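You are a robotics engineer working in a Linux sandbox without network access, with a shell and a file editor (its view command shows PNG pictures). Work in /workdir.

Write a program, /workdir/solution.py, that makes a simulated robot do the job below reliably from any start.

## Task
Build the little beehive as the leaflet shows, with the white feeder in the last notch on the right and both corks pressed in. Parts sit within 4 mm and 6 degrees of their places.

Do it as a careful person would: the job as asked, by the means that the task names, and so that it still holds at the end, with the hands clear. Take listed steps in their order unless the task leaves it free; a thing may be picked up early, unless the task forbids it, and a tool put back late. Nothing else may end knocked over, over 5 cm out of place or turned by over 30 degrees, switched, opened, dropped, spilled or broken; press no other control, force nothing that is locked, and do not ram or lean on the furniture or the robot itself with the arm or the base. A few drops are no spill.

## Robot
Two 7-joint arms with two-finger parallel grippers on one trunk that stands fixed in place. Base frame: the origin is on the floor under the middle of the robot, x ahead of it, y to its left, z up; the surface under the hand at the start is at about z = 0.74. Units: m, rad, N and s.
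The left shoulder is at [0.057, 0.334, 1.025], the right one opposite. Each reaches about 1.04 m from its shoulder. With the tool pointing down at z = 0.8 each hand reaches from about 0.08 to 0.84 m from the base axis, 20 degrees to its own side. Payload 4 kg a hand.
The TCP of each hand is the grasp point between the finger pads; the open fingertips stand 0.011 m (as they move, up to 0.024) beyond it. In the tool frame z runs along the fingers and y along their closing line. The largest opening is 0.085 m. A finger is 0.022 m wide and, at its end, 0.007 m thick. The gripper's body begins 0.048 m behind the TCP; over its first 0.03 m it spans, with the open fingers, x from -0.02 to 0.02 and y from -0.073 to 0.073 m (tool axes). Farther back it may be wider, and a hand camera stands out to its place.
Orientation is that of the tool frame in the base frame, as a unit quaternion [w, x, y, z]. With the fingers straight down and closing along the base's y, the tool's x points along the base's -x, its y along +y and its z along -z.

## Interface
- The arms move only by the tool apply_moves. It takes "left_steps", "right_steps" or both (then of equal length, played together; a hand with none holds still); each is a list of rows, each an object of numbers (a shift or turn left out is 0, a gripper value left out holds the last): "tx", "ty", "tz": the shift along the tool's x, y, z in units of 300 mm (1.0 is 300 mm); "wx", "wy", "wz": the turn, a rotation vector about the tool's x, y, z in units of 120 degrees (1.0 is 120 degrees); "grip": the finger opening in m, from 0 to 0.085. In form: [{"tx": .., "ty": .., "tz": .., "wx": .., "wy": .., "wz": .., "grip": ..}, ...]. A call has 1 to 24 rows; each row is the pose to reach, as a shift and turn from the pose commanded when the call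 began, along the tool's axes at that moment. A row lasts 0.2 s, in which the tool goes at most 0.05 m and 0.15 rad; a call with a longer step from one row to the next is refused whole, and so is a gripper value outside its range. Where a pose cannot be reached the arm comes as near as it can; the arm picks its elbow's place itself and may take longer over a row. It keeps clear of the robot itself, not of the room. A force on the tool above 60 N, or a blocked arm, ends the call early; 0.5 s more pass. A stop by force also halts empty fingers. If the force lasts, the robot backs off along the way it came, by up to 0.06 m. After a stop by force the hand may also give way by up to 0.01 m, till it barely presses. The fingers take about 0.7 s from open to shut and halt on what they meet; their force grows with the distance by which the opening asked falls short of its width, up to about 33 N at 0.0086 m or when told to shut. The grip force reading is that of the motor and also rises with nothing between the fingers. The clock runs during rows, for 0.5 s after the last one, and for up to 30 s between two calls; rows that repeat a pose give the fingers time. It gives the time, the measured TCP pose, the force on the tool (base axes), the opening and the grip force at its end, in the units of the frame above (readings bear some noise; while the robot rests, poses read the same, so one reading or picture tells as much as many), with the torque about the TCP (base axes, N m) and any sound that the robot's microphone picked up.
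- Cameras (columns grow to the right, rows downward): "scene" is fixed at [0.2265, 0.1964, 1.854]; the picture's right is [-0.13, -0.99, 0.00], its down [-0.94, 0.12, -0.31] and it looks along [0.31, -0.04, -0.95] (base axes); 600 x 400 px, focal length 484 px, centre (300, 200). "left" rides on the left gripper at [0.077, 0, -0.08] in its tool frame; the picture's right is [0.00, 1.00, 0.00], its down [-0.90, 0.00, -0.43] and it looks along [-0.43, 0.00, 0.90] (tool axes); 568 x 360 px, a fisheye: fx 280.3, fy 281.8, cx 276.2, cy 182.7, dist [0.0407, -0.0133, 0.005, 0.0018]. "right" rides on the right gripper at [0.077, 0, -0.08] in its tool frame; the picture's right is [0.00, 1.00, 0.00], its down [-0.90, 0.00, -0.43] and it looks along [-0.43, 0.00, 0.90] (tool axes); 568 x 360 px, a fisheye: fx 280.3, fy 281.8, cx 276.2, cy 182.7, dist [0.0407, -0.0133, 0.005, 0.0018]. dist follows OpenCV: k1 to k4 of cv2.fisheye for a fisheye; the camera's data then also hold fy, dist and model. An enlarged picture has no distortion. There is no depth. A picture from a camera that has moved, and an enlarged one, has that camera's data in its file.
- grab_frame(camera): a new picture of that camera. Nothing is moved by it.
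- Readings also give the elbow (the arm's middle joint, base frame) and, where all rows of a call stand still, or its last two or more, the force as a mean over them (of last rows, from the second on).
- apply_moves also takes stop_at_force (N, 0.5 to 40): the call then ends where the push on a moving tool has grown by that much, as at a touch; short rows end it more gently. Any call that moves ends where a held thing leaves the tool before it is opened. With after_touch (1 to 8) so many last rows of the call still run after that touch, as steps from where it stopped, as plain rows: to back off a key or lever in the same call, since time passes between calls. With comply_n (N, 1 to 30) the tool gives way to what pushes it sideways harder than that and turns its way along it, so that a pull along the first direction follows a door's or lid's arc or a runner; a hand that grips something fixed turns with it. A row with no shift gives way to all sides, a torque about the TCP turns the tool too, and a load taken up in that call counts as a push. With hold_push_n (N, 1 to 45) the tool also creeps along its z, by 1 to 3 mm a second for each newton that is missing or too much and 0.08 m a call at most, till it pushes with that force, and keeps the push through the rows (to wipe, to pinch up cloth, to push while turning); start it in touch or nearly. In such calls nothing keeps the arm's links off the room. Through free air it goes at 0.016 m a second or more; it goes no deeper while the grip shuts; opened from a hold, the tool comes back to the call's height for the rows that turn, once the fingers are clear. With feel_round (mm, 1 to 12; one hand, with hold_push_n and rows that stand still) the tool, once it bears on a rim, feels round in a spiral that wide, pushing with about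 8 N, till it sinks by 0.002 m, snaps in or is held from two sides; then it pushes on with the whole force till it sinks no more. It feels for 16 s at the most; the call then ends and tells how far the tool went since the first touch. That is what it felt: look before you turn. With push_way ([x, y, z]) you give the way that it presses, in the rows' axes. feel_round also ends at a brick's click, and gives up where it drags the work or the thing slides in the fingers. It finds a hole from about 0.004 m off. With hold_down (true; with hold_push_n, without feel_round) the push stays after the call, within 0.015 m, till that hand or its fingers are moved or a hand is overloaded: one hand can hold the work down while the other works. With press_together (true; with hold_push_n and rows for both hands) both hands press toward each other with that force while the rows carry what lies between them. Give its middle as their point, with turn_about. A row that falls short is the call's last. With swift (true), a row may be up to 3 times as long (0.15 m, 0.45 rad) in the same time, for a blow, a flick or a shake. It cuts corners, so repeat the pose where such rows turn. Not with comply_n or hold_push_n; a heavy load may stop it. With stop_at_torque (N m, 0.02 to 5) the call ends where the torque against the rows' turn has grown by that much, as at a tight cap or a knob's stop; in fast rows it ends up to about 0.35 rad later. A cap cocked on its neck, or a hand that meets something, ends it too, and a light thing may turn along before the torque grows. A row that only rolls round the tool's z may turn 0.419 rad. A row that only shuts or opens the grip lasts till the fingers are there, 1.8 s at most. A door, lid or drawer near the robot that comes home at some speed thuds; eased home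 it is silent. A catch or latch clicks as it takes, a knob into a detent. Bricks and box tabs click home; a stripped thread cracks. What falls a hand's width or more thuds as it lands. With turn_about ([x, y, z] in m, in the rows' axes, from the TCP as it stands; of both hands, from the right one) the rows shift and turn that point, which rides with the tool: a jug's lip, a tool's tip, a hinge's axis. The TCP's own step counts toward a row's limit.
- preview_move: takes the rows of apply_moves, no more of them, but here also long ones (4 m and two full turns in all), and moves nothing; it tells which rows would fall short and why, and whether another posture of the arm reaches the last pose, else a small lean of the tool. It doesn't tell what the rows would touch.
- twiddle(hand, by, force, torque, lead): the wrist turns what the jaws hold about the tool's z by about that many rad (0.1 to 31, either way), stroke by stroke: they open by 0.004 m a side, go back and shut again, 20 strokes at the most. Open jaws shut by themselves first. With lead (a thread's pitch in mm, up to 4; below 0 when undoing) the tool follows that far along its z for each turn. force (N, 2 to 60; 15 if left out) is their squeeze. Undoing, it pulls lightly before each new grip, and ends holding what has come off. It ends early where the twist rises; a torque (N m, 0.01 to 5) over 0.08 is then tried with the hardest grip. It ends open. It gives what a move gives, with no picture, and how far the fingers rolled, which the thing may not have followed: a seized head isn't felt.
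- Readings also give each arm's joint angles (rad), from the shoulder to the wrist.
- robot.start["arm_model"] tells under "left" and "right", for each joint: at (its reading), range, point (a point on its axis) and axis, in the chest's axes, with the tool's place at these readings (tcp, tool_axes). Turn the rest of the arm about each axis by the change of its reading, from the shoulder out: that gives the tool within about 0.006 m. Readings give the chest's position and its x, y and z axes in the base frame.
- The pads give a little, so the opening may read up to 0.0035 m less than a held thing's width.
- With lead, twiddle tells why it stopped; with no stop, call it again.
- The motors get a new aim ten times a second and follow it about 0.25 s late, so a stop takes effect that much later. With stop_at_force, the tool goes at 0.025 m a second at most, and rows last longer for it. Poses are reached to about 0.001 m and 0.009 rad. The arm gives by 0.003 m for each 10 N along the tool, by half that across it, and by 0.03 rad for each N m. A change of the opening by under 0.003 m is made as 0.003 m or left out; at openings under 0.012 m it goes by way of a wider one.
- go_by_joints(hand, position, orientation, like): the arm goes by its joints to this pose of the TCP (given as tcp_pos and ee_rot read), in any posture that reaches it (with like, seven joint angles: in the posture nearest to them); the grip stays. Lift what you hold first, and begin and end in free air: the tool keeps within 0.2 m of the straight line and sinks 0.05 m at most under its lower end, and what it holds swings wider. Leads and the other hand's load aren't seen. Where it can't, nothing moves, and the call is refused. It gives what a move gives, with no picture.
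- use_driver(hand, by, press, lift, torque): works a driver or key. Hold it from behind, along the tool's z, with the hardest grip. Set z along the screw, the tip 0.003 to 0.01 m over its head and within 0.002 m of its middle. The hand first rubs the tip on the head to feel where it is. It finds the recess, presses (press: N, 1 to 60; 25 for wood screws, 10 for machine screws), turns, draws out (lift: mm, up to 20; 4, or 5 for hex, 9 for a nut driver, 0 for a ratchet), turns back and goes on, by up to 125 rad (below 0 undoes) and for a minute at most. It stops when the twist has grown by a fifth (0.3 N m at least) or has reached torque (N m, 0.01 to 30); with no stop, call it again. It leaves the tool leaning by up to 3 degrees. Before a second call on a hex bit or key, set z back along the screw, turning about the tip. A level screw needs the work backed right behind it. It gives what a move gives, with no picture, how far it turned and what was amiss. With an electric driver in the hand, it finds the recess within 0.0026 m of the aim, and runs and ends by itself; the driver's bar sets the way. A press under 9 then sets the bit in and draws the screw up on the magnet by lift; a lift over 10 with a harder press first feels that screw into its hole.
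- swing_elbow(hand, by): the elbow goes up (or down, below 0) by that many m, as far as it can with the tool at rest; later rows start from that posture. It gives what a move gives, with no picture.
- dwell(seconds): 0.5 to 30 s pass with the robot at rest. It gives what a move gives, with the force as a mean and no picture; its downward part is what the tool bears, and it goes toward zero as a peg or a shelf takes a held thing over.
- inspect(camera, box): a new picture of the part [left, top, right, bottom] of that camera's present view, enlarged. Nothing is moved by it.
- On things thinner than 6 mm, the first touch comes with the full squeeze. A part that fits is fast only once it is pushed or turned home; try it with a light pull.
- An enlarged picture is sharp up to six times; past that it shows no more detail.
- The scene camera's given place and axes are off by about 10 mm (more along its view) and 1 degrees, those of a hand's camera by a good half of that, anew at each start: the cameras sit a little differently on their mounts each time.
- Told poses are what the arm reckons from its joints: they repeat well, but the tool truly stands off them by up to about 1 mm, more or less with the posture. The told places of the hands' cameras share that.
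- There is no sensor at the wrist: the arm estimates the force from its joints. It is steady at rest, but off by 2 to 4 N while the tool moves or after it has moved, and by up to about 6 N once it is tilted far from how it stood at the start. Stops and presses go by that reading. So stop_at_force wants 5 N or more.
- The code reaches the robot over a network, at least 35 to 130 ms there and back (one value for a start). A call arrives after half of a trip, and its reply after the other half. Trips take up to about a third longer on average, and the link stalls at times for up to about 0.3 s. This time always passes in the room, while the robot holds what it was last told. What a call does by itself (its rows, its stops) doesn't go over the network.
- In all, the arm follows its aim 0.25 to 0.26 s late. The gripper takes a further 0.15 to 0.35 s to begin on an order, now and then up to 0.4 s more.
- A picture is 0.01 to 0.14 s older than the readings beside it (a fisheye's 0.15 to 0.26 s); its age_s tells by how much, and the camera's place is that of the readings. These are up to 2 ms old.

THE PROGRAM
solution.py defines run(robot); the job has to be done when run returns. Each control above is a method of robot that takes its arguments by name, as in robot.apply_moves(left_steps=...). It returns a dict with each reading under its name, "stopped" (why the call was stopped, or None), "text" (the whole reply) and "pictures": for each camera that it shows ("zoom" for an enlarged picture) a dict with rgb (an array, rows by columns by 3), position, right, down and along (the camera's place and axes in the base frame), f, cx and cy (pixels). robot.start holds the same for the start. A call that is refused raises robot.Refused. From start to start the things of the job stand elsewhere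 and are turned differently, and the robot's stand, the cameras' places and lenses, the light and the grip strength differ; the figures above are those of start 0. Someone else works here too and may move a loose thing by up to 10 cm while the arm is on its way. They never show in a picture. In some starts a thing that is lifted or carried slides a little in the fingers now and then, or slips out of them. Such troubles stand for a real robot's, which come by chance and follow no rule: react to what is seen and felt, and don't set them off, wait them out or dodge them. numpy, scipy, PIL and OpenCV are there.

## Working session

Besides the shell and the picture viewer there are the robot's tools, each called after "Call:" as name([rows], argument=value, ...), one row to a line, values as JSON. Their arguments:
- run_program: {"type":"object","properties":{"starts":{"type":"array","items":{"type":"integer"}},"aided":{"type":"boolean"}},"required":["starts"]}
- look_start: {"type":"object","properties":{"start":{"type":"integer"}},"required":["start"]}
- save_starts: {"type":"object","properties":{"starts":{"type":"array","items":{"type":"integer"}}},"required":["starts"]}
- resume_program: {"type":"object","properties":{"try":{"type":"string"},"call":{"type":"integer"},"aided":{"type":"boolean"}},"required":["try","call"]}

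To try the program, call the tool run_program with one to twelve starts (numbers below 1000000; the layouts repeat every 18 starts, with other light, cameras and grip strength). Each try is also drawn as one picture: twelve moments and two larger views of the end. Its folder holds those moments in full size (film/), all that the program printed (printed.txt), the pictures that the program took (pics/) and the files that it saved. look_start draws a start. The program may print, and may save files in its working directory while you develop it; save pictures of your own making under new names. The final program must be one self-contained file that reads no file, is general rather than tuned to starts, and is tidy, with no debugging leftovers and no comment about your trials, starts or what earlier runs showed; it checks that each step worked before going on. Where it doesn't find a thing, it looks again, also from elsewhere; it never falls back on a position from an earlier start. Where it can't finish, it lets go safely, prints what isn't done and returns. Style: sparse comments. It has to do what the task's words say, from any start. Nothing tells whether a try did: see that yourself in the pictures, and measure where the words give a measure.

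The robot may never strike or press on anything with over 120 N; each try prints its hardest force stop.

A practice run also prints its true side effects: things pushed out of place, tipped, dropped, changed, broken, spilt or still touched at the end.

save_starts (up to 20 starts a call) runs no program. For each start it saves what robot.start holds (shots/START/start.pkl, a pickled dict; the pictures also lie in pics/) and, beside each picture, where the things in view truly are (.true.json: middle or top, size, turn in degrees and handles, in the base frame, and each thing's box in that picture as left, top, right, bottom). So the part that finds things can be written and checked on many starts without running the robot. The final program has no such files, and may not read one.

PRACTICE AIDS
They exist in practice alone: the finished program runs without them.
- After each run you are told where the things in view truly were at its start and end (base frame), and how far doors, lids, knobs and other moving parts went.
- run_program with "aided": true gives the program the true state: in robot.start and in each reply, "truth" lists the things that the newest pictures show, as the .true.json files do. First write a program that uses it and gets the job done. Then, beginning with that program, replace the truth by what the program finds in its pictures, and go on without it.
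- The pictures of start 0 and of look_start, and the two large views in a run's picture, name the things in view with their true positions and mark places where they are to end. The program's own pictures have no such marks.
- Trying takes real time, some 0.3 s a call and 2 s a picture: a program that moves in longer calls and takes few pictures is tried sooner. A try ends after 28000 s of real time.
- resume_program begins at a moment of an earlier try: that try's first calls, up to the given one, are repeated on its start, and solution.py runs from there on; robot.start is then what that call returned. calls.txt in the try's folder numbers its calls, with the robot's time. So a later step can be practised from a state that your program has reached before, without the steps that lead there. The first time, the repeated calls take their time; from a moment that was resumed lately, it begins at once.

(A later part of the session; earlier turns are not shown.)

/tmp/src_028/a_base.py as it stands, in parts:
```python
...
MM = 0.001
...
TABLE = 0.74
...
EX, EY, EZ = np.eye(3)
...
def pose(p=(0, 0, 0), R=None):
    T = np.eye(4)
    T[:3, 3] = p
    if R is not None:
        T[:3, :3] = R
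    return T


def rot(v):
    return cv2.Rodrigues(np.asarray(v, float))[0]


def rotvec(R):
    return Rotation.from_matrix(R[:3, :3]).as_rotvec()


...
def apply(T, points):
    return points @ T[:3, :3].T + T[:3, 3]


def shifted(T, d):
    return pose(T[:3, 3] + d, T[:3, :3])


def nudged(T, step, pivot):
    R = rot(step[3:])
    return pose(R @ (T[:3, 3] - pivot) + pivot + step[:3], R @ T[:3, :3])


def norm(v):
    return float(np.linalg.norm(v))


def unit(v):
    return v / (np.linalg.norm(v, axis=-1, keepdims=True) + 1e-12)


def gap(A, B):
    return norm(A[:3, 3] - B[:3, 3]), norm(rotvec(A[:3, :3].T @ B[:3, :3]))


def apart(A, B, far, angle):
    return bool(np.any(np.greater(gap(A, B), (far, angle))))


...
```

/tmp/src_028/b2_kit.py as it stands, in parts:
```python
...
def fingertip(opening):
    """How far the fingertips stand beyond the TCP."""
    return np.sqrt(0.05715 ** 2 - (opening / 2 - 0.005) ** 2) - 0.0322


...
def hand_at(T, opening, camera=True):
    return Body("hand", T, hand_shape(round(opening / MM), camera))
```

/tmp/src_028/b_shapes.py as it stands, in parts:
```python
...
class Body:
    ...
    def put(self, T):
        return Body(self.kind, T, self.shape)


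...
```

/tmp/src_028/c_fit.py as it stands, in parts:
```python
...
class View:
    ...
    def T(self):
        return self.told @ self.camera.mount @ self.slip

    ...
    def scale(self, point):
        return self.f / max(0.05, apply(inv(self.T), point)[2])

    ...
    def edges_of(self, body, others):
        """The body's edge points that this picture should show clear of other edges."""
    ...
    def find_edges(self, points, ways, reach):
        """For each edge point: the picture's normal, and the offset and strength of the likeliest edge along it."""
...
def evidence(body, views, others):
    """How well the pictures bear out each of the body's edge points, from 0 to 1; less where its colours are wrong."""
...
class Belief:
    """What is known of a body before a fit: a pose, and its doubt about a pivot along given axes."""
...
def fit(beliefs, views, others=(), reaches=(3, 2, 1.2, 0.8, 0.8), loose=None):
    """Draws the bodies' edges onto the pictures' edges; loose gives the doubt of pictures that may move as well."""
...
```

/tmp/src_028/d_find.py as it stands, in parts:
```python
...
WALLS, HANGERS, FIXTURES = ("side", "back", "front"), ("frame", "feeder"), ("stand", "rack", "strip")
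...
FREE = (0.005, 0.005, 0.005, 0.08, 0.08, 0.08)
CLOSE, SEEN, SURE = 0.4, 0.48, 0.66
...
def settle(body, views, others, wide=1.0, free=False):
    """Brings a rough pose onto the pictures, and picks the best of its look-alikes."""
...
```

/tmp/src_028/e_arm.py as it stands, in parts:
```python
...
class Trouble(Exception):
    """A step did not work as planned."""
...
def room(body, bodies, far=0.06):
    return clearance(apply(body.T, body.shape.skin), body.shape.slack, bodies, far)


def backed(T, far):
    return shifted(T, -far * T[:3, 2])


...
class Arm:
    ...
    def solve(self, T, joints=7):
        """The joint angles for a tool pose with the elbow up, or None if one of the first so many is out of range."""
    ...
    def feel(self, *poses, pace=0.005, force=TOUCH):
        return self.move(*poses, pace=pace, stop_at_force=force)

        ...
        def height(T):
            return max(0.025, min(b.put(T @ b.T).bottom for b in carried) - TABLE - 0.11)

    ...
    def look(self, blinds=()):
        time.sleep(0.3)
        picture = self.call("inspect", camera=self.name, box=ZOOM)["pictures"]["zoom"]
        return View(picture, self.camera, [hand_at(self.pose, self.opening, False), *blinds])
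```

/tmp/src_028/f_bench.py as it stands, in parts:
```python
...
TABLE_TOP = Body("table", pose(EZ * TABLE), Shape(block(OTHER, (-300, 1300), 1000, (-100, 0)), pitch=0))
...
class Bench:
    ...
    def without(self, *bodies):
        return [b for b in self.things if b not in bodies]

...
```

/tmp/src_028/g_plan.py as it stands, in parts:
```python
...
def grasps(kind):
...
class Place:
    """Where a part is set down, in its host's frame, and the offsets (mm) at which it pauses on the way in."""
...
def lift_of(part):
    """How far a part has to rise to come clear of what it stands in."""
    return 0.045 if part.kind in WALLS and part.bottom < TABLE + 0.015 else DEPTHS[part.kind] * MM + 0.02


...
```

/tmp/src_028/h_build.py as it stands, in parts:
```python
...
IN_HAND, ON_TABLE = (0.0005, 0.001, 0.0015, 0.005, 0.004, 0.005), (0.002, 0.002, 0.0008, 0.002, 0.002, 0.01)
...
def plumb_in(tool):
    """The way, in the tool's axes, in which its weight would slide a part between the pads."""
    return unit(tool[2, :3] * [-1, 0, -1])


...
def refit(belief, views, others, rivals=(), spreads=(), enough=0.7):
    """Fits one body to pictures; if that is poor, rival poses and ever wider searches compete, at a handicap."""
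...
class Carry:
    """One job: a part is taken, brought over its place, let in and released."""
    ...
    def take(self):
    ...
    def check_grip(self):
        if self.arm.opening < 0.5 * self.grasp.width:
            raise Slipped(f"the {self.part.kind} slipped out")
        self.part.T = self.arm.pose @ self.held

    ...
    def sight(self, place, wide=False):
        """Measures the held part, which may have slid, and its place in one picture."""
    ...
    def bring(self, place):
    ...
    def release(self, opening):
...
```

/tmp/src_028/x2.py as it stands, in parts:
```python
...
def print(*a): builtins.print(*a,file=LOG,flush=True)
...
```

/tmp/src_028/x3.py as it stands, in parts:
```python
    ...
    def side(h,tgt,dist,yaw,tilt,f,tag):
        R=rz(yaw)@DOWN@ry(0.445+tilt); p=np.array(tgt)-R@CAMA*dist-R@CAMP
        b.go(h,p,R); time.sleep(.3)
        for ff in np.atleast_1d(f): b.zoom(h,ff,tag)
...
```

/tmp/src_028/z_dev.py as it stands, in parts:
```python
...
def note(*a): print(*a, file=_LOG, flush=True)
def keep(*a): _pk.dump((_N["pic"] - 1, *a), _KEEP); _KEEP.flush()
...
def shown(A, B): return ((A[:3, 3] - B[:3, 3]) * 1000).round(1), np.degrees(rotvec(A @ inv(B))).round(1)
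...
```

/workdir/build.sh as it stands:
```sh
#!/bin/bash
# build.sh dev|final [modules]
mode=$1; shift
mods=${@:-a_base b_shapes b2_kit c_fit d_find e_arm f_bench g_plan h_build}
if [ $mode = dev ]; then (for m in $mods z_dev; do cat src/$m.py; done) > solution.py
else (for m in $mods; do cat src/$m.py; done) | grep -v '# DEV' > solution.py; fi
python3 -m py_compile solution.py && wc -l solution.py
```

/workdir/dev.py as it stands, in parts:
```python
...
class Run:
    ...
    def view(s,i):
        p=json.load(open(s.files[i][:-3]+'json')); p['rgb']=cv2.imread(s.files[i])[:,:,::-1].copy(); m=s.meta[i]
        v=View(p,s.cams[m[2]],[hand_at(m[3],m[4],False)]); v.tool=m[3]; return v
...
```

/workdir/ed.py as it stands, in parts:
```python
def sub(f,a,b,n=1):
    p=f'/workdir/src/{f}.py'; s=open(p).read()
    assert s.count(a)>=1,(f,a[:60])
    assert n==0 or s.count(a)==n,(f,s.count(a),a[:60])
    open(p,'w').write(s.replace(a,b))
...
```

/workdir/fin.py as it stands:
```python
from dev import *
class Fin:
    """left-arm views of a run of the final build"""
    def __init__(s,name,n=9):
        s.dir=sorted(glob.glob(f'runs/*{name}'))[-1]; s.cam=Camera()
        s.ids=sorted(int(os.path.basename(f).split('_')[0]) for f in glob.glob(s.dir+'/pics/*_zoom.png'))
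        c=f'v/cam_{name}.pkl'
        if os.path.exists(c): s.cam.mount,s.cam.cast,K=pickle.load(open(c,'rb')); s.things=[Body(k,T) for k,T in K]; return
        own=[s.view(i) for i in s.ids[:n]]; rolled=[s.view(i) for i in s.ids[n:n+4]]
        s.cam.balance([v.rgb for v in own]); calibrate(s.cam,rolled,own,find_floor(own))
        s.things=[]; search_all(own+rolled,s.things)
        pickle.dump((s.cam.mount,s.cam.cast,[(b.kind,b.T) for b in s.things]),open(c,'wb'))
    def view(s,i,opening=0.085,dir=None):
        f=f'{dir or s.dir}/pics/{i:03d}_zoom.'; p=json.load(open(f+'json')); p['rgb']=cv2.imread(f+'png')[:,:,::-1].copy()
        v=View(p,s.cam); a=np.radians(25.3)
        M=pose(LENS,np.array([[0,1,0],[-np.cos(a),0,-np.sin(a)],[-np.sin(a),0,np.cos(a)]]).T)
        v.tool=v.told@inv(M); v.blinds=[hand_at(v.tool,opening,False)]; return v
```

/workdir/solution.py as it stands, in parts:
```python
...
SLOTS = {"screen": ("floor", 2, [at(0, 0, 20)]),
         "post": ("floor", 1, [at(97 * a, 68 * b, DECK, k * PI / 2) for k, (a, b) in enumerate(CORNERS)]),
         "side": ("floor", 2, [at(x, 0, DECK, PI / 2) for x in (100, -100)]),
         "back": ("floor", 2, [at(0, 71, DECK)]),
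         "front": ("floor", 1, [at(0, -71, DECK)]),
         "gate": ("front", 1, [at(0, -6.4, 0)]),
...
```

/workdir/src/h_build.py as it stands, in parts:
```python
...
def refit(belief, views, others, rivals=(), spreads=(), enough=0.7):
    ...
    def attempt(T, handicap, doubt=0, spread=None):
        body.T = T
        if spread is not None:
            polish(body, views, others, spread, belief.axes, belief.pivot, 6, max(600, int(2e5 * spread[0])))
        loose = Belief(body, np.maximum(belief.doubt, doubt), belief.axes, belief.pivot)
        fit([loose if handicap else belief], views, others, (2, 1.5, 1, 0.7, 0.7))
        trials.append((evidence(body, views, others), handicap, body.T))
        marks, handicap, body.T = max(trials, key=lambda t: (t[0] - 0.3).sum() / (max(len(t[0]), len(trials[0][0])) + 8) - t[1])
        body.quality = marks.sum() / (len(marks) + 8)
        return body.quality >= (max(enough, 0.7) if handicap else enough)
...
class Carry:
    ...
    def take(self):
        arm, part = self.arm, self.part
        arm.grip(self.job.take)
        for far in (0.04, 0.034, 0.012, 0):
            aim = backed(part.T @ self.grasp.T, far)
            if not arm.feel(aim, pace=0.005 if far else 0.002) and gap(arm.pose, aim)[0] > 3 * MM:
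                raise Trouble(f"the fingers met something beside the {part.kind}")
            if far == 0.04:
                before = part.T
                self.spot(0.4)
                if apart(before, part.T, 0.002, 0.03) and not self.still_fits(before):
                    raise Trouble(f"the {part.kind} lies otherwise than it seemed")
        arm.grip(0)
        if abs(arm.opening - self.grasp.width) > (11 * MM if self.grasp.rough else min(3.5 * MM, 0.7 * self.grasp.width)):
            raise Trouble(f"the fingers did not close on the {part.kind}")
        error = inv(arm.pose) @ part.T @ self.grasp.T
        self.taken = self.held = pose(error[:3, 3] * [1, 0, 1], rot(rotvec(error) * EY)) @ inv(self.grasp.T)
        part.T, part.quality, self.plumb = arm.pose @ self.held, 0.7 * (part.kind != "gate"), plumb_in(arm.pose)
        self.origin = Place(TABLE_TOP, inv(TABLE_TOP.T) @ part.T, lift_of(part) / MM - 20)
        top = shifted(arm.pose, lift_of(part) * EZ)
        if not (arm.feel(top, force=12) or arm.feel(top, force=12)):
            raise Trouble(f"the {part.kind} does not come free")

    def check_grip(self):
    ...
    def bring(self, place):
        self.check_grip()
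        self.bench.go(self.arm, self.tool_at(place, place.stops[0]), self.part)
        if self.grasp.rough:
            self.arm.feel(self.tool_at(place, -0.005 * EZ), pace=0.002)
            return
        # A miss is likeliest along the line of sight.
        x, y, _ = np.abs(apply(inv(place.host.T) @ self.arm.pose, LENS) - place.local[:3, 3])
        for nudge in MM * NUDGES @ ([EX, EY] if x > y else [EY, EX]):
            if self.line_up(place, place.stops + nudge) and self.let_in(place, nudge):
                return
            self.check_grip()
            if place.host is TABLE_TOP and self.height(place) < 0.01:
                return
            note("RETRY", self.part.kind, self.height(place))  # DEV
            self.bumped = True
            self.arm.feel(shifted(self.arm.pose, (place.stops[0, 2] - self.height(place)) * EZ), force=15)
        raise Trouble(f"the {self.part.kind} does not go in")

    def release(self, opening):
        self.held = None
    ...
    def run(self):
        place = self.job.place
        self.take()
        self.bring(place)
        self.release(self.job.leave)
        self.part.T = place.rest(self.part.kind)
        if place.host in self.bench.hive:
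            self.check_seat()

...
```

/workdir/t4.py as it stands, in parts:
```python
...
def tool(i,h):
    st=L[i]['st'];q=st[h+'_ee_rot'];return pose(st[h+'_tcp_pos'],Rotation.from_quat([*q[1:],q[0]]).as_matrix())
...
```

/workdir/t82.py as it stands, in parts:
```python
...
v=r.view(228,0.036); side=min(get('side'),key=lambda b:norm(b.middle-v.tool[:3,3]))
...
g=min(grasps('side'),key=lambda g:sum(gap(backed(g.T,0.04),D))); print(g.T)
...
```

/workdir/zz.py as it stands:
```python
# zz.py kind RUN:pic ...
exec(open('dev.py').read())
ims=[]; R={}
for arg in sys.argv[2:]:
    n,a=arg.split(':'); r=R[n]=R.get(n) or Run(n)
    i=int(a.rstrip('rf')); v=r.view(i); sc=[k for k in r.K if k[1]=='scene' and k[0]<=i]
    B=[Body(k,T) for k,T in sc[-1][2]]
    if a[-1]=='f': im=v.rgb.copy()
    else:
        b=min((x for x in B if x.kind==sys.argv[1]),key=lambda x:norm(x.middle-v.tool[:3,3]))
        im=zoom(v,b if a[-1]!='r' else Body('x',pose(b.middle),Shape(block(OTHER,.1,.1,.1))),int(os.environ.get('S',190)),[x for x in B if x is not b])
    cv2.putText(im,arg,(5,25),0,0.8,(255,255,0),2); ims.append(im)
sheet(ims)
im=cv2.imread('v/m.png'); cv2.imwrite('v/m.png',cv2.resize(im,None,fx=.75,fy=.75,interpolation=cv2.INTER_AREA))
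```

```bash
cd /workdir && cat >> t82.py <<'E'
    if k in(1,15,18):
        for name in('base','won'):
            if name=='base':
                won=side.T; side.T=v.tool@pose([e[0],0,e[1]],rot(EY*e[2]))@inv(g.T); pads=apply(v.tool,(fingertip(.012)-.008)*EZ)
                fit([Belief(side,IN_HAND,v.tool[:3,:3],pads)],[v],bench.without(side),(2,1.5,1,.7,.7))
            else: side.T=won
            rows=v.edges_of(side,bench.without(side)); m=evidence(side,[v],bench.without(side))
            P,W=apply(side.T,side.shape.edge[rows]),side.shape.way[rows]@side.T[:3,:3].T
            nrm,off,st=v.find_edges(P,W,1.5*MM*v.scale(side.middle))
            print('  ',name,round(m.sum()/(len(m)+8),2),len(m),*shown(inv(v.tool)@side.T@g.T,np.eye(4)))
            key=[(int(np.abs(w).argmax()),tuple((p*(1-np.abs(w))*1000).round().astype(int))) for p,w in zip(side.shape.edge[rows],side.shape.way[rows])]
            for kk in sorted(set(key)):
                s=np.array([x==kk for x in key]); print('      ',kk,s.sum(),m[s].mean().round(2),'st',st[s].mean().round(1),off[s][::max(1,s.sum()//8)].round(1))
E
timeout 400 python3 t82.py 2>&1 | grep "^  "
```

```text
   base 0.77 55 [-0.1 -0.5  0.2] [-0.  -0.1 -0. ]
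       (0, (0, -6, 100)) 20 0.98 st 13.6 [-0.6  0.9  0.3 -0.1 -0.1 -0.  -0.  -0.1  0.  -0.4]
       (0, (0, 6, 100)) 20 0.93 st 23.0 [-1.3  0.1 -0.2  0.3 -0.   0.1  0.1 -0.1 -0.1  0. ]
       (1, (59, 0, 0)) 6 0.79 st 8.5 [1.3 0.2 0.3 0.4 0.4 0.1]
       (1, (59, 0, 100)) 6 0.4 st 8.0 [1.2 1.  1.4 1.7 1.8 1.7]
       (2, (59, -6, 0)) 3 0.99 st 25.0 [-0.4 -0.4 -0. ]
   won 0.77 55 [-0.1 -0.5  0.2] [-0.  -0.1 -0. ]
       (0, (0, -6, 100)) 20 0.98 st 13.6 [-0.6  0.9  0.3 -0.1 -0.1 -0.  -0.  -0.1  0.  -0.4]
       (0, (0, 6, 100)) 20 0.93 st 23.0 [-1.3  0.1 -0.2  0.3 -0.   0.1  0.1 -0.1 -0.1  0. ]
       (1, (59, 0, 0)) 6 0.79 st 8.5 [1.3 0.2 0.3 0.4 0.4 0.1]
       (1, (59, 0, 100)) 6 0.4 st 8.0 [1.2 1.  1.4 1.7 1.8 1.7]
       (2, (59, -6, 0)) 3 0.99 st 25.0 [-0.4 -0.4 -0. ]
   base 0.72 54 [-0.1  0.   0.3] [ 0.   0.1 -0. ]
       (0, (0, -6, 100)) 20 0.93 st 13.9 [-0.8  0.8  0.3 -0.1 -0.   0.1  0.  -0.1  0.1 -0.2]
       (0, (0, 6, 100)) 20 0.92 st 22.5 [-1.2  0.1 -0.1  0.3 -0.   0.2  0.2  0.   0.1  0.2]
       (1, (59, 0, 0)) 6 0.33 st 9.0 [-1.  -1.8 -1.8 -1.6 -1.6 -2. ]
       (1, (59, 0, 100)) 6 0.65 st 8.1 [-1.5 -1.7 -1.3 -1.  -0.9 -1. ]
       (2, (59, -6, 0)) 2 0.91 st 28.2 [0.9 0.9]
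   won 0.72 54 [-0.1  0.   0.3] [ 0.   0.1 -0. ]
       (0, (0, -6, 100)) 20 0.93 st 13.9 [-0.8  0.8  0.3 -0.1 -0.   0.1  0.  -0.1  0.1 -0.2]
       (0, (0, 6, 100)) 20 0.92 st 22.5 [-1.2  0.1 -0.1  0.3 -0.   0.2  0.2  0.   0.1  0.2]
       (1, (59, 0, 0)) 6 0.33 st 9.0 [-1.  -1.8 -1.8 -1.6 -1.6 -2. ]
       (1, (59, 0, 100)) 6 0.65 st 8.1 [-1.5 -1.7 -1.3 -1.  -0.9 -1. ]
       (2, (59, -6, 0)) 2 0.91 st 28.2 [0.9 0.9]
   base 0.65 53 [ 0.7 -0.4  0.7] [-0.   0.2 -0. ]
       (0, (0, -6, 100)) 20 0.98 st 14.1 [-0.7  0.8  0.3 -0.1 -0.1  0.1 -0.  -0.1 -0.  -0.3]
       (0, (0, 6, 100)) 20 0.92 st 22.4 [-1.1  0.1 -0.2  0.1  0.1  0.1  0.1  0.   0.   0.1]
       (1, (59, 0, 0)) 6 0.14 st 8.8 [-1.8  1.  -2.8 -2.7 -2.7 -3. ]
       (1, (59, 0, 100)) 6 0.05 st 6.7 [-1.  -1.1 -3.3 -3.  -2.9 -3.1]
       (2, (59, -6, 0)) 1 0.61 st 28.4 [2.]
   won 0.82 66 [ 0.4 -0.4  2.8] [-0.   1.8 -0. ]
       (0, (0, -6, 100)) 20 0.96 st 14.1 [ 0.  -1.1  0.9  0.4  0.4  0.7  0.5  0.2  0.3 -0.1]
       (0, (0, 6, 100)) 20 0.92 st 22.2 [-0.3 -0.7 -0.8 -0.3 -0.3 -0.2 -0.1 -0.3 -0.2 -0.1]
       (1, (59, 0, 0)) 6 0.86 st 53.8 [0.4 0.6 0.8 0.7 0.7 0.4]
       (1, (59, 0, 100)) 6 0.99 st 8.1 [-0.4 -0.7 -0.2 -0.   0.1 -0. ]
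       (2, (59, -6, 0)) 8 0.87 st 26.6 [1.2 1.2 1.3 1.3 1.2 0.8 0.5 0.3]
       (2, (59, 6, 0)) 6 0.86 st 27.0 [-1.6 -1.4 -1.1 -0.9 -0.7 -0.6]
```

```bash
cd /workdir && cat ed.py && cat > /tmp/e1.py <<'E'
from ed import *
sub('h_build','''        trials.append((evidence(body, views, others), handicap, body.T))
        marks, handicap, body.T = max(trials, key=lambda t: (t[0] - 0.3).sum() / (max(len(t[0]), len(trials[0][0])) + 8) - t[1])
''','''        if rivals and handicap and belief.doubt[4] < 0.005:
            # A part seldom swings in the fingers unless it was bumped.
            handicap += min(2.5 * gap(body.T, belief.T)[1], 0.08)
        trials.append((evidence(body, views, others), handicap, body.T))
        marks, handicap, body.T = max(trials, key=lambda t: (t[0] - 0.3).sum() / (max(len(t[0]), len(trials[0][0])) + 8) - t[1])
''')
sub('h_build','''        self.origin = Place(TABLE_TOP, inv(TABLE_TOP.T) @ part.T, lift_of(part) / MM - 20)
        top = shifted(arm.pose, lift_of(part) * EZ)
        if not (arm.feel(top, force=12) or arm.feel(top, force=12)):
            raise Trouble(f"the {part.kind} does not come free")
''','''
    def lift(self):
        """Lifts the part clear; if it leans in a holder's slot it is righted first, since it would wedge there."""
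        arm, part, others = self.arm, self.part, self.bench.without(self.part)
        holders = [b for b in others if b.kind in ("rack", "strip") and part.T[2, 2] > 0.85 and room(part, [b]) < 2 * MM]
        foot, lean = apply(part.T, (TABLE + 0.02 - part.T[2, 3]) * EZ), np.cross(part.T[:3, 2], EZ)
        start, rise = arm.pose, lift_of(part) * EZ
        for most in (0.04, 0.1) if holders and norm(lean) > 0.03 else ():
            T = nudged(arm.pose, np.r_[MM * EZ, unit(lean) * min(norm(lean), most)], foot)
            if all(arm.solve(P) is not None and room(hand_at(P, arm.opening), others) > 0 for P in (T, shifted(T, rise))):
                start = T
        self.origin = Place(TABLE_TOP, inv(TABLE_TOP.T) @ start @ self.held, rise[2] / MM - 20)
        way = [start] * apart(start, arm.pose, MM, 0.01) + [shifted(start, rise)]
        if not (arm.feel(*way, force=12) or arm.feel(way[-1], force=12)):
            raise Trouble(f"the {part.kind} does not come free")
        if any(self.came_along(holder, rise, foot) for holder in holders):
            arm.feel(start)
            self.check_grip()
            self.release(self.job.take)
            raise Trouble(f"the {part.kind} sticks in its holder")

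    def came_along(self, holder, rise, foot):
        self.check_grip()
        views, others = [self.bench.look(self.arm)], self.bench.without(holder)
        stayed, risen = holder.put(holder.T), holder.put(shifted(holder.T, rise))
        refit(Belief(stayed, ON_TABLE), views, others, spreads=[(0.004, 0.004, 0, 0, 0, 0.03)], enough=SEEN)
        if stayed.quality < SEEN:
            refit(Belief(risen, FREE, pivot=foot + rise), views, others, spreads=[(0.002, 0.002, 0.004, 0.08, 0.08, 0.02)])
        note("holder", holder.kind, self.part.kind, round(stayed.quality, 2), round(risen.quality, 2), *shown(risen.T, holder.T))  # DEV
        keep("scene", [(b.kind, b.T) for b in self.bench.things])  # DEV
        return risen.quality > max(CLOSE, stayed.quality + 0.1)
''')
sub('h_build','''        self.take()
        self.bring(place)
''','''        self.take()
        self.lift()
        self.bring(place)
''')
sub('h_build','''            self.arm.feel(shifted(self.arm.pose, (place.stops[0, 2] - self.height(place)) * EZ), force=15)
''','''            self.arm.feel(shifted(self.arm.pose, (place.stops[0, 2] - self.height(place)) * EZ), force=15)
            if self.part.kind in WALLS and place is not self.origin and norm(rotvec(self.held @ self.grasp.T)) > 0.12:
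                raise Trouble(f"the {self.part.kind} has swung in the fingers")
''')
E
PYTHONPATH=. timeout 20 python3 /tmp/e1.py; sed -n 143,170p src/b_shapes.py; sed -n 56,85p src/a_base.py; timeout 400 python3 t82.py 2>&1 | grep -v "^  " | tail -8
```

```text
def sub(f,a,b,n=1):
    p=f'/workdir/src/{f}.py'; s=open(p).read()
    assert s.count(a)>=1,(f,a[:60])
    assert n==0 or s.count(a)==n,(f,s.count(a),a[:60])
    open(p,'w').write(s.replace(a,b))
def cut(f,a,z,b):
    "replace from a up to (not including) z"
    p=f'/workdir/src/{f}.py'; s=open(p).read(); assert s.count(a)==1,(f,s.count(a),a)
    i=s.index(a); j=s.index(z,i+1) if z else len(s)
    open(p,'w').write(s[:i]+b+s[j:])
class Body:
    def __init__(self, kind, T, shape=None):
        self.kind, self.T, self.shape = kind, T, shape or SHAPES[kind]
        self.quality = 0.0

    @property
    def middle(self):
        return apply(self.T, self.shape.middle)

    @property
    def bottom(self):
        return apply(self.T, self.shape.corners)[..., 2].min()

    def put(self, T):
        return Body(self.kind, T, self.shape)


def joined(bodies):
    return Body(bodies[0].kind, bodies[0].T, Group(bodies) if len(bodies) > 1 else bodies[0].shape)


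def carry(bodies, T):
    """Moves the first body to a pose, and the others with it."""
    change = T @ inv(bodies[0].T)
    for body in bodies:
        body.T = change @ body.T




def nudged(T, step, pivot):
    R = rot(step[3:])
    return pose(R @ (T[:3, 3] - pivot) + pivot + step[:3], R @ T[:3, :3])


def norm(v):
    return float(np.linalg.norm(v))


def unit(v):
    return v / (np.linalg.norm(v, axis=-1, keepdims=True) + 1e-12)


def gap(A, B):
    return norm(A[:3, 3] - B[:3, 3]), norm(rotvec(A[:3, :3].T @ B[:3, :3]))


def apart(A, B, far, angle):
    return bool(np.any(np.greater(gap(A, B), (far, angle))))


def yaw_of(T):
    return np.arctan2(T[1, 0], T[0, 0])


def levelled(T):
    return pose([*T[:2, 3], TABLE], rot(EZ * yaw_of(T)))

[-0.14  0.04 -3.4 ] 0.75 [ 0.1 -0.3  0.1] [-0.  -0.2 -0. ]
[-1.2   0.26 -1.19] 0.8 [ 0.2 -0.4  0.2] [-0.  -0.1 -0. ]
[0.82 0.46 4.27] 0.8 [ 0.  -0.4  0.4] [-0.  -0.1 -0. ]
[ 0.51 -0.97 -0.96] 0.77 [ 0.3 -0.3 -0.3] [-0.  -0.1 -0. ]
[-0.24  0.69  1.41] 0.76 [ 0.  -0.3  0.8] [-0.   0.1 -0. ]
[ 0.82 -0.64 -2.34] 0.79 [ 0.8 -0.4 -0.1] [-0.  -0.1 -0. ]
[ 0.4  -0.24  0.65] 0.79 [ 0.2 -0.5 -0. ] [-0.  0. -0.]
[ 0.29 -0.1   2.26] 0.81 [ 0.2 -0.4  0.4] [-0.   0.1 -0. ]
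```

```bash
cd /workdir && cat > t84.py <<'E'
# perturbed replays of the line-up fits of a kind
from dev import *
import dev
dev.VERB=False
if sys.argv[1]=='old': exec(open('/tmp/src_028/h_build.py').read(),dev.__dict__); Carry=dev.Carry
kind=sys.argv[2]; rng=np.random.default_rng(1); E=[]
for d in sorted(glob.glob('runs/02[67]_*')):
    r=Run(d[5:]); H={k[0]:k for k in r.K if k[1]=='held'}; S={k[0]:k for k in r.K if k[1]=='scene'}
    for pic in sorted(H):
        _,_,kd,held,taken,width=H[pic]
        if kd!=kind or pic-1 in H or pic+3 not in H: continue
        g=min((g for g in grasps(kind) if abs(g.width-width)<1e-5),key=lambda g:(lambda d:d[0]+.1*d[1])(gap(backed(S[pic-1][2][0][1]@g.T,.04),r.meta[pic-1][3])))
        V=[r.view(pic+j) for j in range(3)]
        for t in range(3):
            e=rng.normal(0,1,3)*[.0007,.0007,.005]
            c=Carry.__new__(Carry); c.grasp=g; c.taken=c.held=pose([e[0],0,e[1]],rot(EY*e[2]))@inv(g.T); c.plumb=plumb_in(r.meta[pic-1][3]); c.bumped=False; c.side_views=[]; q=.7
            for j,v in enumerate(V):
                B=[Body(k,T) for k,T in S[pic+j][2]]; part=min((b for b in B if b.kind==kind),key=lambda b:gap(b.T,v.tool@held)[0])
                c.arm=types.SimpleNamespace(pose=v.tool,opening=width); c.part=part; part.quality=q
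                c.bench=types.SimpleNamespace(look=lambda a:v,without=lambda *x:[b for b in B if b not in x],hive=[],things=B)
                c.sight(Place(TABLE_TOP,np.eye(4),2)); q=part.quality
            D=inv(H[pic+2][3])@c.held; x=np.r_[D[:3,3]*1000,np.degrees(rotvec(D)[1])]; E.append(x)
            if abs(x[0])>1 or abs(x[3])>.8: print(d[-3:],pic,e*1000,x,round(q,2),flush=True)
E=np.array(E); print(len(E),'rms',np.sqrt((E**2).mean(0)),'p90',np.percentile(np.abs(E),90,axis=0))
E
(timeout 560 python3 t84.py old side > /tmp/o.txt 2>&1 &); timeout 560 python3 t84.py new side > /tmp/n.txt 2>&1; sleep 5; tail -n 25 /tmp/o.txt /tmp/n.txt
```

```text
==> /tmp/o.txt <==
252 87 [-0.52 -0.11 -2.41] [ 1.57  0.   -0.08 -0.37] 0.77
253 106 [1.43 0.45 3.32] [ 1.37  0.11 -0.17 -0.44] 0.78
255 88 [-0.78  0.14 -2.33] [-1.08  0.01 -0.02  0.08] 0.84
257 81 [ -0.18   0.74 -11.25] [-1.02 -0.06  0.14  0.61] 0.84
258 91 [  1.07  -1.07 -12.33] [ 1.38 -0.32 -1.04 -0.85] 0.87
260 87 [ -0.82   0.11 -10.69] [-1.38 -0.02  0.79  0.62] 0.83
262 65 [ 0.35  0.11 -4.66] [ 1.21  0.01 -0.59 -0.94] 0.82
262 65 [ 2.01  0.62 -5.7 ] [ 1.21  0.01 -0.59 -0.94] 0.82
262 65 [-0.55  0.06 -7.77] [-1.01 -0.03  0.01  0.36] 0.75
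268 67 [ -0.44   0.23 -12.29] [-1.07 -0.01  0.11  0.53] 0.76
268 81 [ 0.44  0.6  -2.25] [-1.14 -0.01 -0.47  0.67] 0.85
269 71 [-0.97 -0.16 -4.38] [ 1.11 -0.01  0.32  0.03] 0.86
269 83 [-0.41 -0.11 -2.41] [-5.7  -0.04  0.51  3.44] 0.86
269 83 [-0.49  0.1  -1.45] [-5.62 -0.04  0.43  3.38] 0.86
270 85 [-0.08 -0.98 -0.18] [ 1.02 -0.    0.58 -0.57] 0.81
270 85 [-1.17  0.97 -0.4 ] [12.99 -0.01  6.71 -7.91] 0.8
270 85 [-0.45 -0.64 -1.92] [ 2.01 -0.02  1.72 -1.07] 0.82
273 77 [ 0.52  1.49 -8.4 ] [ 4.34 -0.01 -0.62 -2.65] 0.87
273 77 [-0.38  0.93 -6.78] [-1.16  0.01 -0.12  0.6 ] 0.86
274 80 [ 1.06 -0.    4.95] [ 1.1   0.15  0.39 -0.3 ] 0.82
275 106 [  0.83  -0.7  -11.4 ] [ 1.62 -0.21 -1.83 -1.21] 0.8
138 rms [1.48 0.06 0.78 0.89] p90 [1.12 0.06 0.79 0.58]

==> /tmp/n.txt <==
252 87 [-0.52 -0.11 -2.41] [ 1.57  0.   -0.08 -0.37] 0.77
253 106 [1.43 0.45 3.32] [ 1.37  0.11 -0.17 -0.44] 0.78
255 88 [-0.78  0.14 -2.33] [-1.08  0.01 -0.02  0.08] 0.84
257 81 [ -0.18   0.74 -11.25] [-1.02 -0.06  0.14  0.61] 0.84
258 91 [  1.07  -1.07 -12.33] [ 1.23 -0.03 -0.59 -0.75] 0.85
260 87 [ -0.82   0.11 -10.69] [-1.38 -0.02  0.79  0.62] 0.83
262 65 [ 2.01  0.62 -5.7 ] [ 1.45 -0.06 -0.3   0.3 ] 0.68
262 65 [-0.55  0.06 -7.77] [-1.01 -0.03  0.01  0.36] 0.75
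268 67 [ -0.44   0.23 -12.29] [-1.07 -0.01  0.11  0.53] 0.76
268 81 [ 0.44  0.6  -2.25] [-1.14 -0.01 -0.47  0.67] 0.85
269 71 [-0.97 -0.16 -4.38] [ 1.11 -0.01  0.32  0.03] 0.86
270 85 [-0.08 -0.98 -0.18] [ 1.02 -0.    0.58 -0.57] 0.81
270 85 [-1.17  0.97 -0.4 ] [ 2.11 -0.01  0.74 -0.58] 0.75
270 85 [-0.45 -0.64 -1.92] [ 2.01 -0.02  1.72 -1.07] 0.82
273 77 [-0.38  0.93 -6.78] [-1.16  0.01 -0.12  0.6 ] 0.86
274 80 [ 1.06 -0.    4.95] [ 1.1   0.15  0.39 -0.3 ] 0.82
138 rms [0.62 0.05 0.49 0.31] p90 [1.02 0.06 0.72 0.53]
```

```bash
cd /workdir && (K=roof timeout 300 python3 t66.py 024_start224 024_start227 > /tmp/a.txt 2>&1; K=side timeout 200 python3 t66.py 025_start245 025_start241 026_start260 027_start270 >> /tmp/a.txt 2>&1 &) ; K=post timeout 300 python3 t66.py 027_start274 027_start275 027_start271; timeout 100 python3 t81.py 237 239 242 244 246 | tail -3; sleep 20; cat /tmp/a.txt
```

```text
027_start274 mean dq -0.002 25
027_start275 68 post old 0.85 new 0.7 [ 1.6 -0.1 -5.1] 3.5 from nominal [-0.1 -0.4  0.1] 0.1
027_start275 71 post old 0.89 new 0.73 [ 1.8 -0.1 -5.6] 3.5 from nominal [-0.1 -0.2 -0.2] 0.1
027_start275 mean dq -0.033 24
027_start271 109 post old 0.87 new 0.77 [-1.7  0.2 -2.7] 1.5 from nominal [-0.3  0.4 -0.1] 0.0
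027_start271 116 post old 0.78 new 0.73 [-1.8  0.2 -3. ] 1.6 from nominal [-0.6  0.6 -0.4] -0.1
027_start271 mean dq -0.027 32
SLID side [ 8.  -0.3  5.6] [ -0.  -14.2  -0. ]
   host 0.78 [-0.5 -0.1  0.2] [ 0.  0. -0.]
   held 0.83 [-13.9   2.   -1.9] [ 2.  14.  -0.1] off [-16.    1.8  87.7] [ 2.1 16.6  0. ]
024_start224 206 roof old 0.56 new 0.58 [25.7  0.1  2. ] 0.1 from nominal [18.1  0.8  2.5] -4.6
024_start224 225 roof old 0.54 new 0.62 [32.3 -0.4  9.1] 0.4 from nominal [28.3 -0.2  8.8] -15.5
024_start224 mean dq 0.094 20
024_start227 204 roof old 0.56 new 0.87 [25.2  0.1  2.1] 0.6 from nominal [23.2  0.8  4.5] -4.6
024_start227 mean dq 0.137 18
025_start245 185 side old 0.46 new 0.84 [-3.9  0.1 -0.6] 0.2 from nominal [-3.5  0.9 -0.6] -0.2
025_start245 190 side old 0.49 new 0.67 [-4.  -0.1 -0.1] 0.4 from nominal [-3.6  0.5  0.7] -0.3
025_start245 191 side old 0.66 new 0.56 [-4.2 -0.1 -0.3] 0.4 from nominal [-3.5  1.   9.5] -0.4
025_start245 198 side old 0.56 new 0.51 [-4.8 -0.1 -0.5] 0.4 from nominal [-3.5  0.8  9.1] -0.4
025_start245 200 side old 0.75 new 0.42 [37.8 -0.  22.2] 35.8 from nominal [-3.5  0.7  9.5] -0.3
025_start245 204 side old 0.77 new 0.56 [38.1 -0.  22.6] 35.8 from nominal [-3.3  0.7 10. ] -0.3
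025_start245 208 side old 0.79 new 0.41 [37.5  0.2 22.2] 35.7 from nominal [-3.6  0.9  9.7] -0.4
025_start245 mean dq -0.04 41
025_start241 90 side old 0.85 new 0.73 [ 0.7 -0.1 -2.5] 0.1 from nominal [-0.1 -0.6 -0.9] 0.2
025_start241 mean dq -0.003 21
026_start260 106 side old 0.77 new 0.8 [-1.5 -0.   0.7] 0.8 from nominal [-1.9 -0.9  6.8] -0.0
026_start260 mean dq 0.001 31
027_start270 mean dq 0.0 22
```

```bash
cd /workdir && cat > t85.py <<'E'
from fin import *
r=Fin('028_start281'); T=r.things
get=lambda k:[b for b in T if b.kind==k]
rack,back,front=get('rack')[0],get('back')[0],get('front')[0]
B=[rack,back,front]; V=[r.view(498),r.view(501,.036)]
for _ in range(2):
    for b in B: settle(b,V,[x for x in B if x is not b],0.6)
grip=backed(V[1].tool,-0.04); v=r.view(510,.012); rise=.045*EZ
# move the picture to where the hand would be after the lift
D=shifted(grip,rise)@inv(v.tool); v.told=D@v.told; v.tool=D@v.tool; v.blinds=[hand_at(v.tool,.012,False)]
c=Carry.__new__(Carry); c.part=back; c.held=inv(grip)@back.T; c.grasp=grasps('back')[0]
c.arm=types.SimpleNamespace(pose=v.tool,opening=.012); c.bench=types.SimpleNamespace(look=lambda a:v,without=lambda *x:[b for b in B if b not in x],things=B)
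print(c.came_along(rack,rise,apply(back.T,.014*EZ)))
E
timeout 200 python3 t85.py
```

```text
holder rack back 0.19 0.75 [ 0.7 -0.5 41.3] [ 0.2 -1.3  0.3]
True
```

```bash
cd /workdir && awk '/ pic 65$/,/ pic 73$/' runs/027_start275/log.txt | cut -c1-150; echo; awk '/ pic 106$/,/ pic 118$/' runs/027_start271/log.txt | grep -v "^   #.* move\|jgo\|host" | cut -c1-150; S=330 timeout 100 python3 zz.py post 027_start275:67 027_start275:68 027_start275:71 027_start271:108 027_start271:109 027_start271:116
```

```text
   #223 pic 65
   #224 490s/973 l move [751.  266.9 942.3] F [-0.9  0.4  1. ] o 0.0852
   #225 496s/977 l jgo [754.2 265.4 930.7] F [-0.6  0.1  0.5] o 0.0852 q [ 0.1   0.83  0.03  0.98 -0.03  1.06 -0.04]
   #226 497s/978 l move [753.6 265.7 862.1] F [0.1 1.4 1.6] o 0.0852
   #227 pic 66
stereo 0.94 0.83 [-0.   0.3 -0.2] [ 1.4  0.3 -0. ]
spot post 0.94 [ 0.5  0.6 -1. ] [ 1.5 -0.1  0. ]
   #228 500s/982 l grip 0.054 [753.5 265.8 861.9] F [ 0.7 -0.3  0.8] o 0.054
   #229 503s/984 l move stop_at_f=7.0 [766.8 263.7 811.6] F [-2.8  0.5  0.4] o 0.054
   #230 pic 67
stereo 0.92 0.83 [ 0.4  0.  -0.2] [ 0.1  0.1 -0. ]
spot post 0.96 [-0.2  0.1 -0.1] [0.1 0.  0. ]
   #231 505s/988 l move stop_at_f=7.0 [768.5 262.8 805.7] F [-0.4  0.1  1.5] o 0.054
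   #232 507s/989 l move stop_at_f=7.0 [774.5 263.  785.2] F [ 0.  -0.8  3.1] o 0.054
   #233 509s/991 l move stop_at_f=7.0 [777.9 263.3 772.9] F [-0.7  1.5  0.5] o 0.054
   #234 511s/993 l grip 0.000 [777.8 263.4 773.2] F [-1.   2.   0.6] o 0.03
   #235 513s/996 l move stop_at_f=12 [777.8 263.6 807.7] F [ 0.2  1.2 -0.3] o 0.03
   #236 516s/1000 l move [778.  263.2 968.1] F [-0.2 -0.1  0.1] o 0.03
   #237 522s/1006 l jgo [549.  439.1 965.7] F [0.3 0.3 0.9] o 0.03 q [-0.04  0.5   0.04  1.5   0.27  1.13 -1.59]
   #238 523s/1008 l move [549.  438.6 805.6] F [-1.7  0.4 -0.2] o 0.03
   #239 pic 68
SLID post [-1.4 -0.4  0. ] [-0.1  3.6 -0.1]
   held 0.85 [-0.2  0.1 -6. ] [ 3.6 -0.3  0.1] off [-0.3 -0.4 25.3] [ 3.7 -0.3  0.1]
   #240 526s/1013 l move stop_at_f=7.0 [549.4 440.4 785. ] F [-1.8  1.6 -0.7] o 0.03
   #241 pic 69
   held 0.9 [ 0.6 -0.2 -0.2] [ 0.1 -0.1 -0. ] off [ 0.5 -0.2 10.5] [0.1 0.2 0. ]
   #242 528s/1016 l move stop_at_f=7.0 [549.3 440.4 779.6] F [-1.7  0.3 -0.5] o 0.03
   #243 pic 70
   held 0.9 [-0.1  0.  -0.6] [ 0. -0.  0.] off [ 0.3 -0.2  4.5] [0.1 0.2 0. ]
   #244 531s/1022 l move stop_at_f=7.0 [549.2 440.7 774.6] F [-1.   0.3  1.2] o 0.03 STOP stopped in row 7 (left hand): the force on the tool changed 
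   down -0.08995859188032362
   #245 pic 71
   held 0.89 [-0.4 -0.1  0.5] [-0.1  0.  -0. ] off [-0.2 -0.   0.5] [-0.2  0.1  0. ]
   #246 534s/1026 l grip 0.054 [549.2 440.7 774.6] F [-1.3 -0.8  0.7] o 0.0536
   #247 536s/1028 l move stop_at_f=10 [549.2 434.8 803.8] F [-1.8  1.   0. ] o 0.0536
   #248 537s/1029 l move [549.1 422.6 863.3] F [-0.8 -0.3 -1.1] o 0.0536
   #249 538s/1030 l grip 0.085 [548.6 423.  862.8] F [-0.4  1.9 -0.9] o 0.0852
JOB post [0.548 0.402 0.755] to floor left 3.4 0.03 [40. 50.]
   #250 541s/1033 l move [547.6 423.  933.4] F [-0.4  1.8 -1.3] o 0.0852
   #251 548s/1037 l jgo [551.5 521.6 956.6] F [ 1.5  0.4 -1.2] o 0.0852 q [-0.67  0.91 -0.01  0.95 -0.52  1.75  0.65]
   #252 550s/1038 l move [552.3 520.5 847. ] F [-0.5  1.2  1. ] o 0.0852
   #253 pic 72
   #254 552s/1045 l move [551.9 520.3 957.1] F [-0.7  0.1 -2. ] o 0.0852
   #255 557s/1048 l jgo [551.2 514.8 949.2] F [ 1.6  1.7 -0.2] o 0.0852 q [-0.65  0.9   0.03  1.   -0.54  1.72 -0.83]
   #256 559s/1049 l move [551.9 514.5 839.3] F [ 0.3 -0.6  1. ] o 0.0852
   #257 pic 73

   #341 pic 106
   held 0.7 [-1.  -0.3 -0.2] [-0.  -0.1 -0. ] off [-1.  -0.7 43.3] [-0.  -0.  -0.1]
   #343 pic 107
   held 0.7 [-0.1  0.1 -0.1] [-0.   0.1  0. ] off [-0.1  0.1 22.7] [-0.  0. -0.]
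   #345 pic 108
   held 0.71 [-0.2 -0.4  0.1] [-0.  -0.1 -0. ] off [ 0.1  0.5 17. ] [ 0.1 -0.  -0. ]
   down 13.445042332009049
   down 13.350681484448733
RETRY post 0.013350681484448734
   #349 pic 109
SLID post [-1.1  0.3  0.2] [-0.   1.5  0.1]
   held 0.87 [ 3.6  0.3 -0.4] [ 0.1 -1.4 -0. ] off [ 3.8  0.6 43.5] [ 0.3 -1.6  0. ]
   #351 pic 110
   held 0.8 [-0.2  0.2 -0.2] [-0.  -0.2 -0. ] off [-0.2  0.1 44.2] [-0.3  0.2 -0.1]
   #353 pic 111
   held 0.82 [ 0.1 -0.1  0.1] [-0.   0.1 -0. ] off [-0.6  0.8 22.7] [ 0.2  0.5 -0.1]
   #355 pic 112
   held 0.83 [ 0.  -0.2 -0. ] [ 0.  0. -0.] off [-1.3  0.1 16.8] [ 0.2  0.5 -0.1]
   #357 pic 113
   held 0.81 [-0.2  0.2 -0.1] [-0.   0.1  0. ] off [ 0.9  0.3 17. ] [ 0.1 -0.2 -0.1]
   #359 pic 114
   held 0.8 [-0. -0. -0.] [ 0. -0. -0.] off [ 0.9  0.1 17.1] [ 0.  -0.2  0. ]
   #361 pic 115
   held 0.81 [-0.1 -0.   0. ] [-0.  0.  0.] off [ 0.9  0.1 17.1] [ 0.  -0.2  0. ]
   down -0.2845611827988481
   #363 pic 116
   held 0.78 [ 0.  -0.3  0.1] [ 0.  0. -0.] off [-0.4 -0.8 -0.4] [-0.1  0.1 -0.1]
   #364 723s/1274 l grip 0.054 [485.9   4.2 875.1] F [ 0.1  0.5 -0.9] o 0.0541
   #367 727s/1277 l grip 0.085 [418.8   4.4 934.3] F [ 0.8  1.  -2.1] o 0.0847
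   #368 pic 117
SITS post 1.2 0.87 727.4 [-0.2  0.5 -1.1] [ 0.1  0.2 -0.3]
JOB side [0.416 0.376 0.796] to floor left 1.9 0.012 [0. 0.]
   #373 pic 118
```

View /workdir/v/m.png

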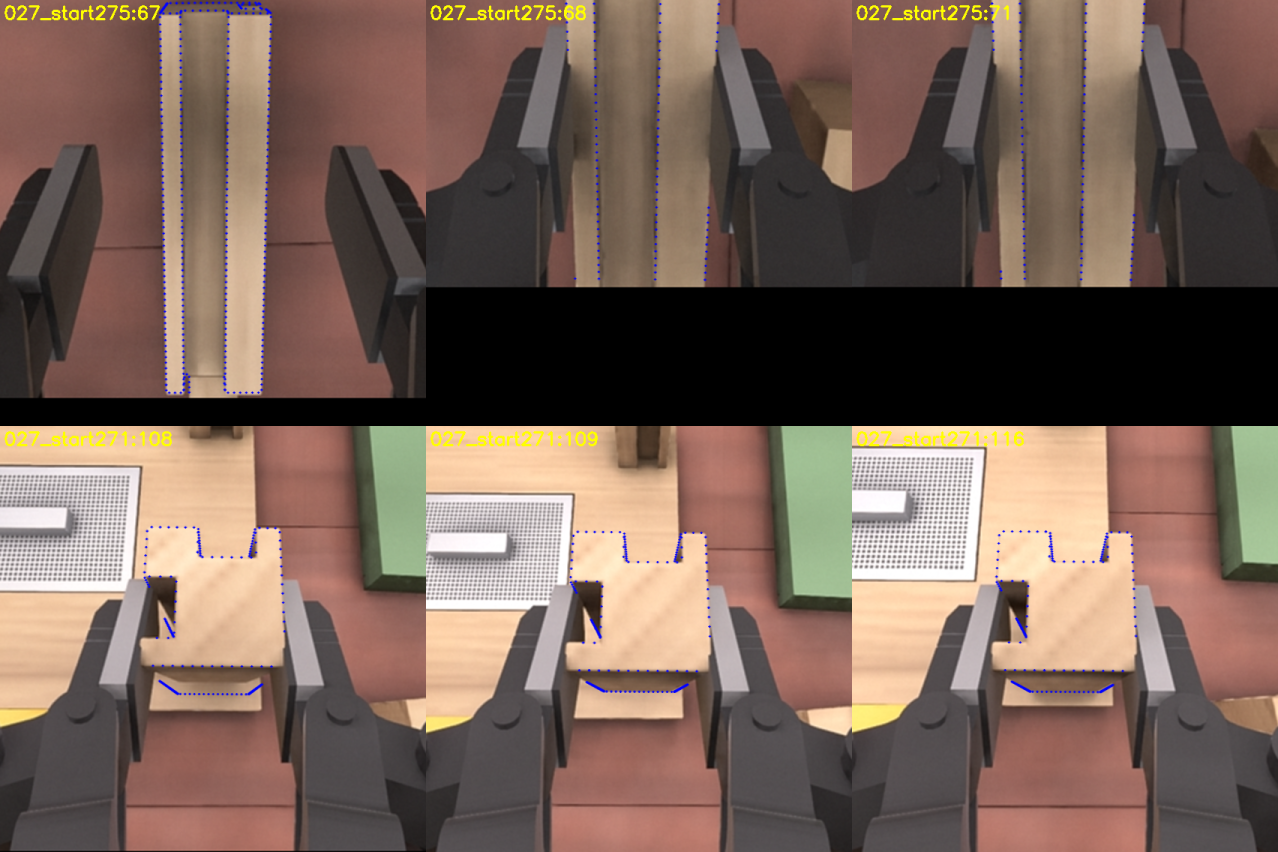

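```bash
cd /workdir && cat > /tmp/e2.py <<'E'
from ed import *
sub('h_build','''        if rivals and handicap and belief.doubt[4] < 0.005:
            # A part seldom swings in the fingers unless it was bumped.
''','''        if rivals and handicap and body.kind in WALLS and belief.doubt[4] == IN_HAND[4]:
            # Seen edge on, a wall may seem to have swung, which it seldom does unless it was bumped.
''')
E
PYTHONPATH=. timeout 20 python3 /tmp/e2.py; cat > src/z_test.py <<'E'
# test: the first lift of the back is made without righting it; stop after the front
_lift, _nudged, _T = Carry.lift, nudged, {"n": 0}
def _lift2(c):
    global nudged
    if c.part.kind == "back" and not _T["n"]:
        _T["n"] = 1
        nudged = lambda T, step, pivot: T if abs(step[2] - MM) < 1e-12 and step[0] == 0 else _nudged(T, step, pivot)
    note("LEAN", c.part.kind, np.degrees(c.part.T[:2, 2]))
    try: _lift(c)
    finally: nudged = _nudged
Carry.lift = _lift2
for _k in ("gate", "frame", "feeder", "roof", "cork"): del SLOTS[_k]
draw_near = lambda bench: None
clear_early = press = lambda *a: None
E
./build.sh dev && (timeout 500 python3 -u t15.py 0 2>&1 | tail -3); cat src/z_test.py >> solution.py; python3 -m py_compile solution.py
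```

```text
2379 solution.py
Stopped: a cork is not pressed home. Not done: pressing the corks.
0 839 84 {}
```

Call:
resume_program(try="028_start281", call=447)

```text
start 281: the program ran to its end; ended at 839 s after 59 calls; force stops 0; side effects: none; picture: runs/029_start281/film.png
truly, at the start (base frame, m): hive floor middle [0.523, 0.077, 0.753], turned -98.0 degrees; floor screen middle [0.311, 0.123, 0.748], turned -84.0 degrees; corner post middle [0.651, 0.464, 0.807], turned 134.0 degrees; corner post middle [0.417, 0.522, 0.807], turned -72.0 degrees; corner post middle [0.5, 0.56, 0.807], turned 152.0 degrees; corner post middle [0.432, 0.284, 0.807], turned -27.0 degrees; hive front middle [0.321, 0.405, 0.796], turned -87.0 degrees; hive back middle [0.474, 0.413, 0.796], turned -87.0 degrees; hive side middle [0.374, 0.408, 0.796], turned -87.0 degrees; hive side middle [0.424, 0.41, 0.796], turned -87.0 degrees; entrance gate middle [0.759, 0.19, 0.743], turned 148.0 degrees; comb frame middle [0.373, -0.15, 0.804], turned -88.0 degrees; comb frame middle [0.374, -0.19, 0.804], turned -88.0 degrees; comb frame middle [0.375, -0.23, 0.804], turned -88.0 degrees; comb frame middle [0.376, -0.27, 0.804], turned -88.0 degrees; comb frame middle [0.378, -0.31, 0.804], turned -88.0 degrees
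truly, at the end (base frame, m): hive floor middle [0.523, 0.077, 0.753], turned -98.0 degrees; floor screen middle [0.541, 0.075, 0.768], turned -98.0 degrees; corner post middle [0.595, -0.031, 0.819], turned 82.0 degrees; corner post middle [0.487, 0.18, 0.819], turned -98.0 degrees; corner post middle [0.622, 0.161, 0.819], turned 172.0 degrees; corner post middle [0.46, -0.012, 0.819], turned -8.0 degrees; hive front middle [0.321, 0.405, 0.796], turned -87.0 degrees; hive back middle [0.478, 0.413, 0.796], turned -87.0 degrees; hive side middle [0.526, -0.025, 0.816], turned 172.0 degrees; hive side middle [0.555, 0.173, 0.816], turned -8.0 degrees; entrance gate middle [0.759, 0.19, 0.743], turned 148.0 degrees; comb frame middle [0.373, -0.15, 0.804], turned -88.0 degrees; comb frame middle [0.374, -0.19, 0.804], turned -88.0 degrees; comb frame middle [0.375, -0.23, 0.804], turned -88.0 degrees; comb frame middle [0.376, -0.27, 0.804], turned -88.0 degrees; comb frame middle [0.378, -0.31, 0.804], turned -88.0 degrees
Stopped: the floor was not found. Not done: 1 x screen, 4 x post, 2 x side, 1 x back, 1 x front, pressing the corks.
```

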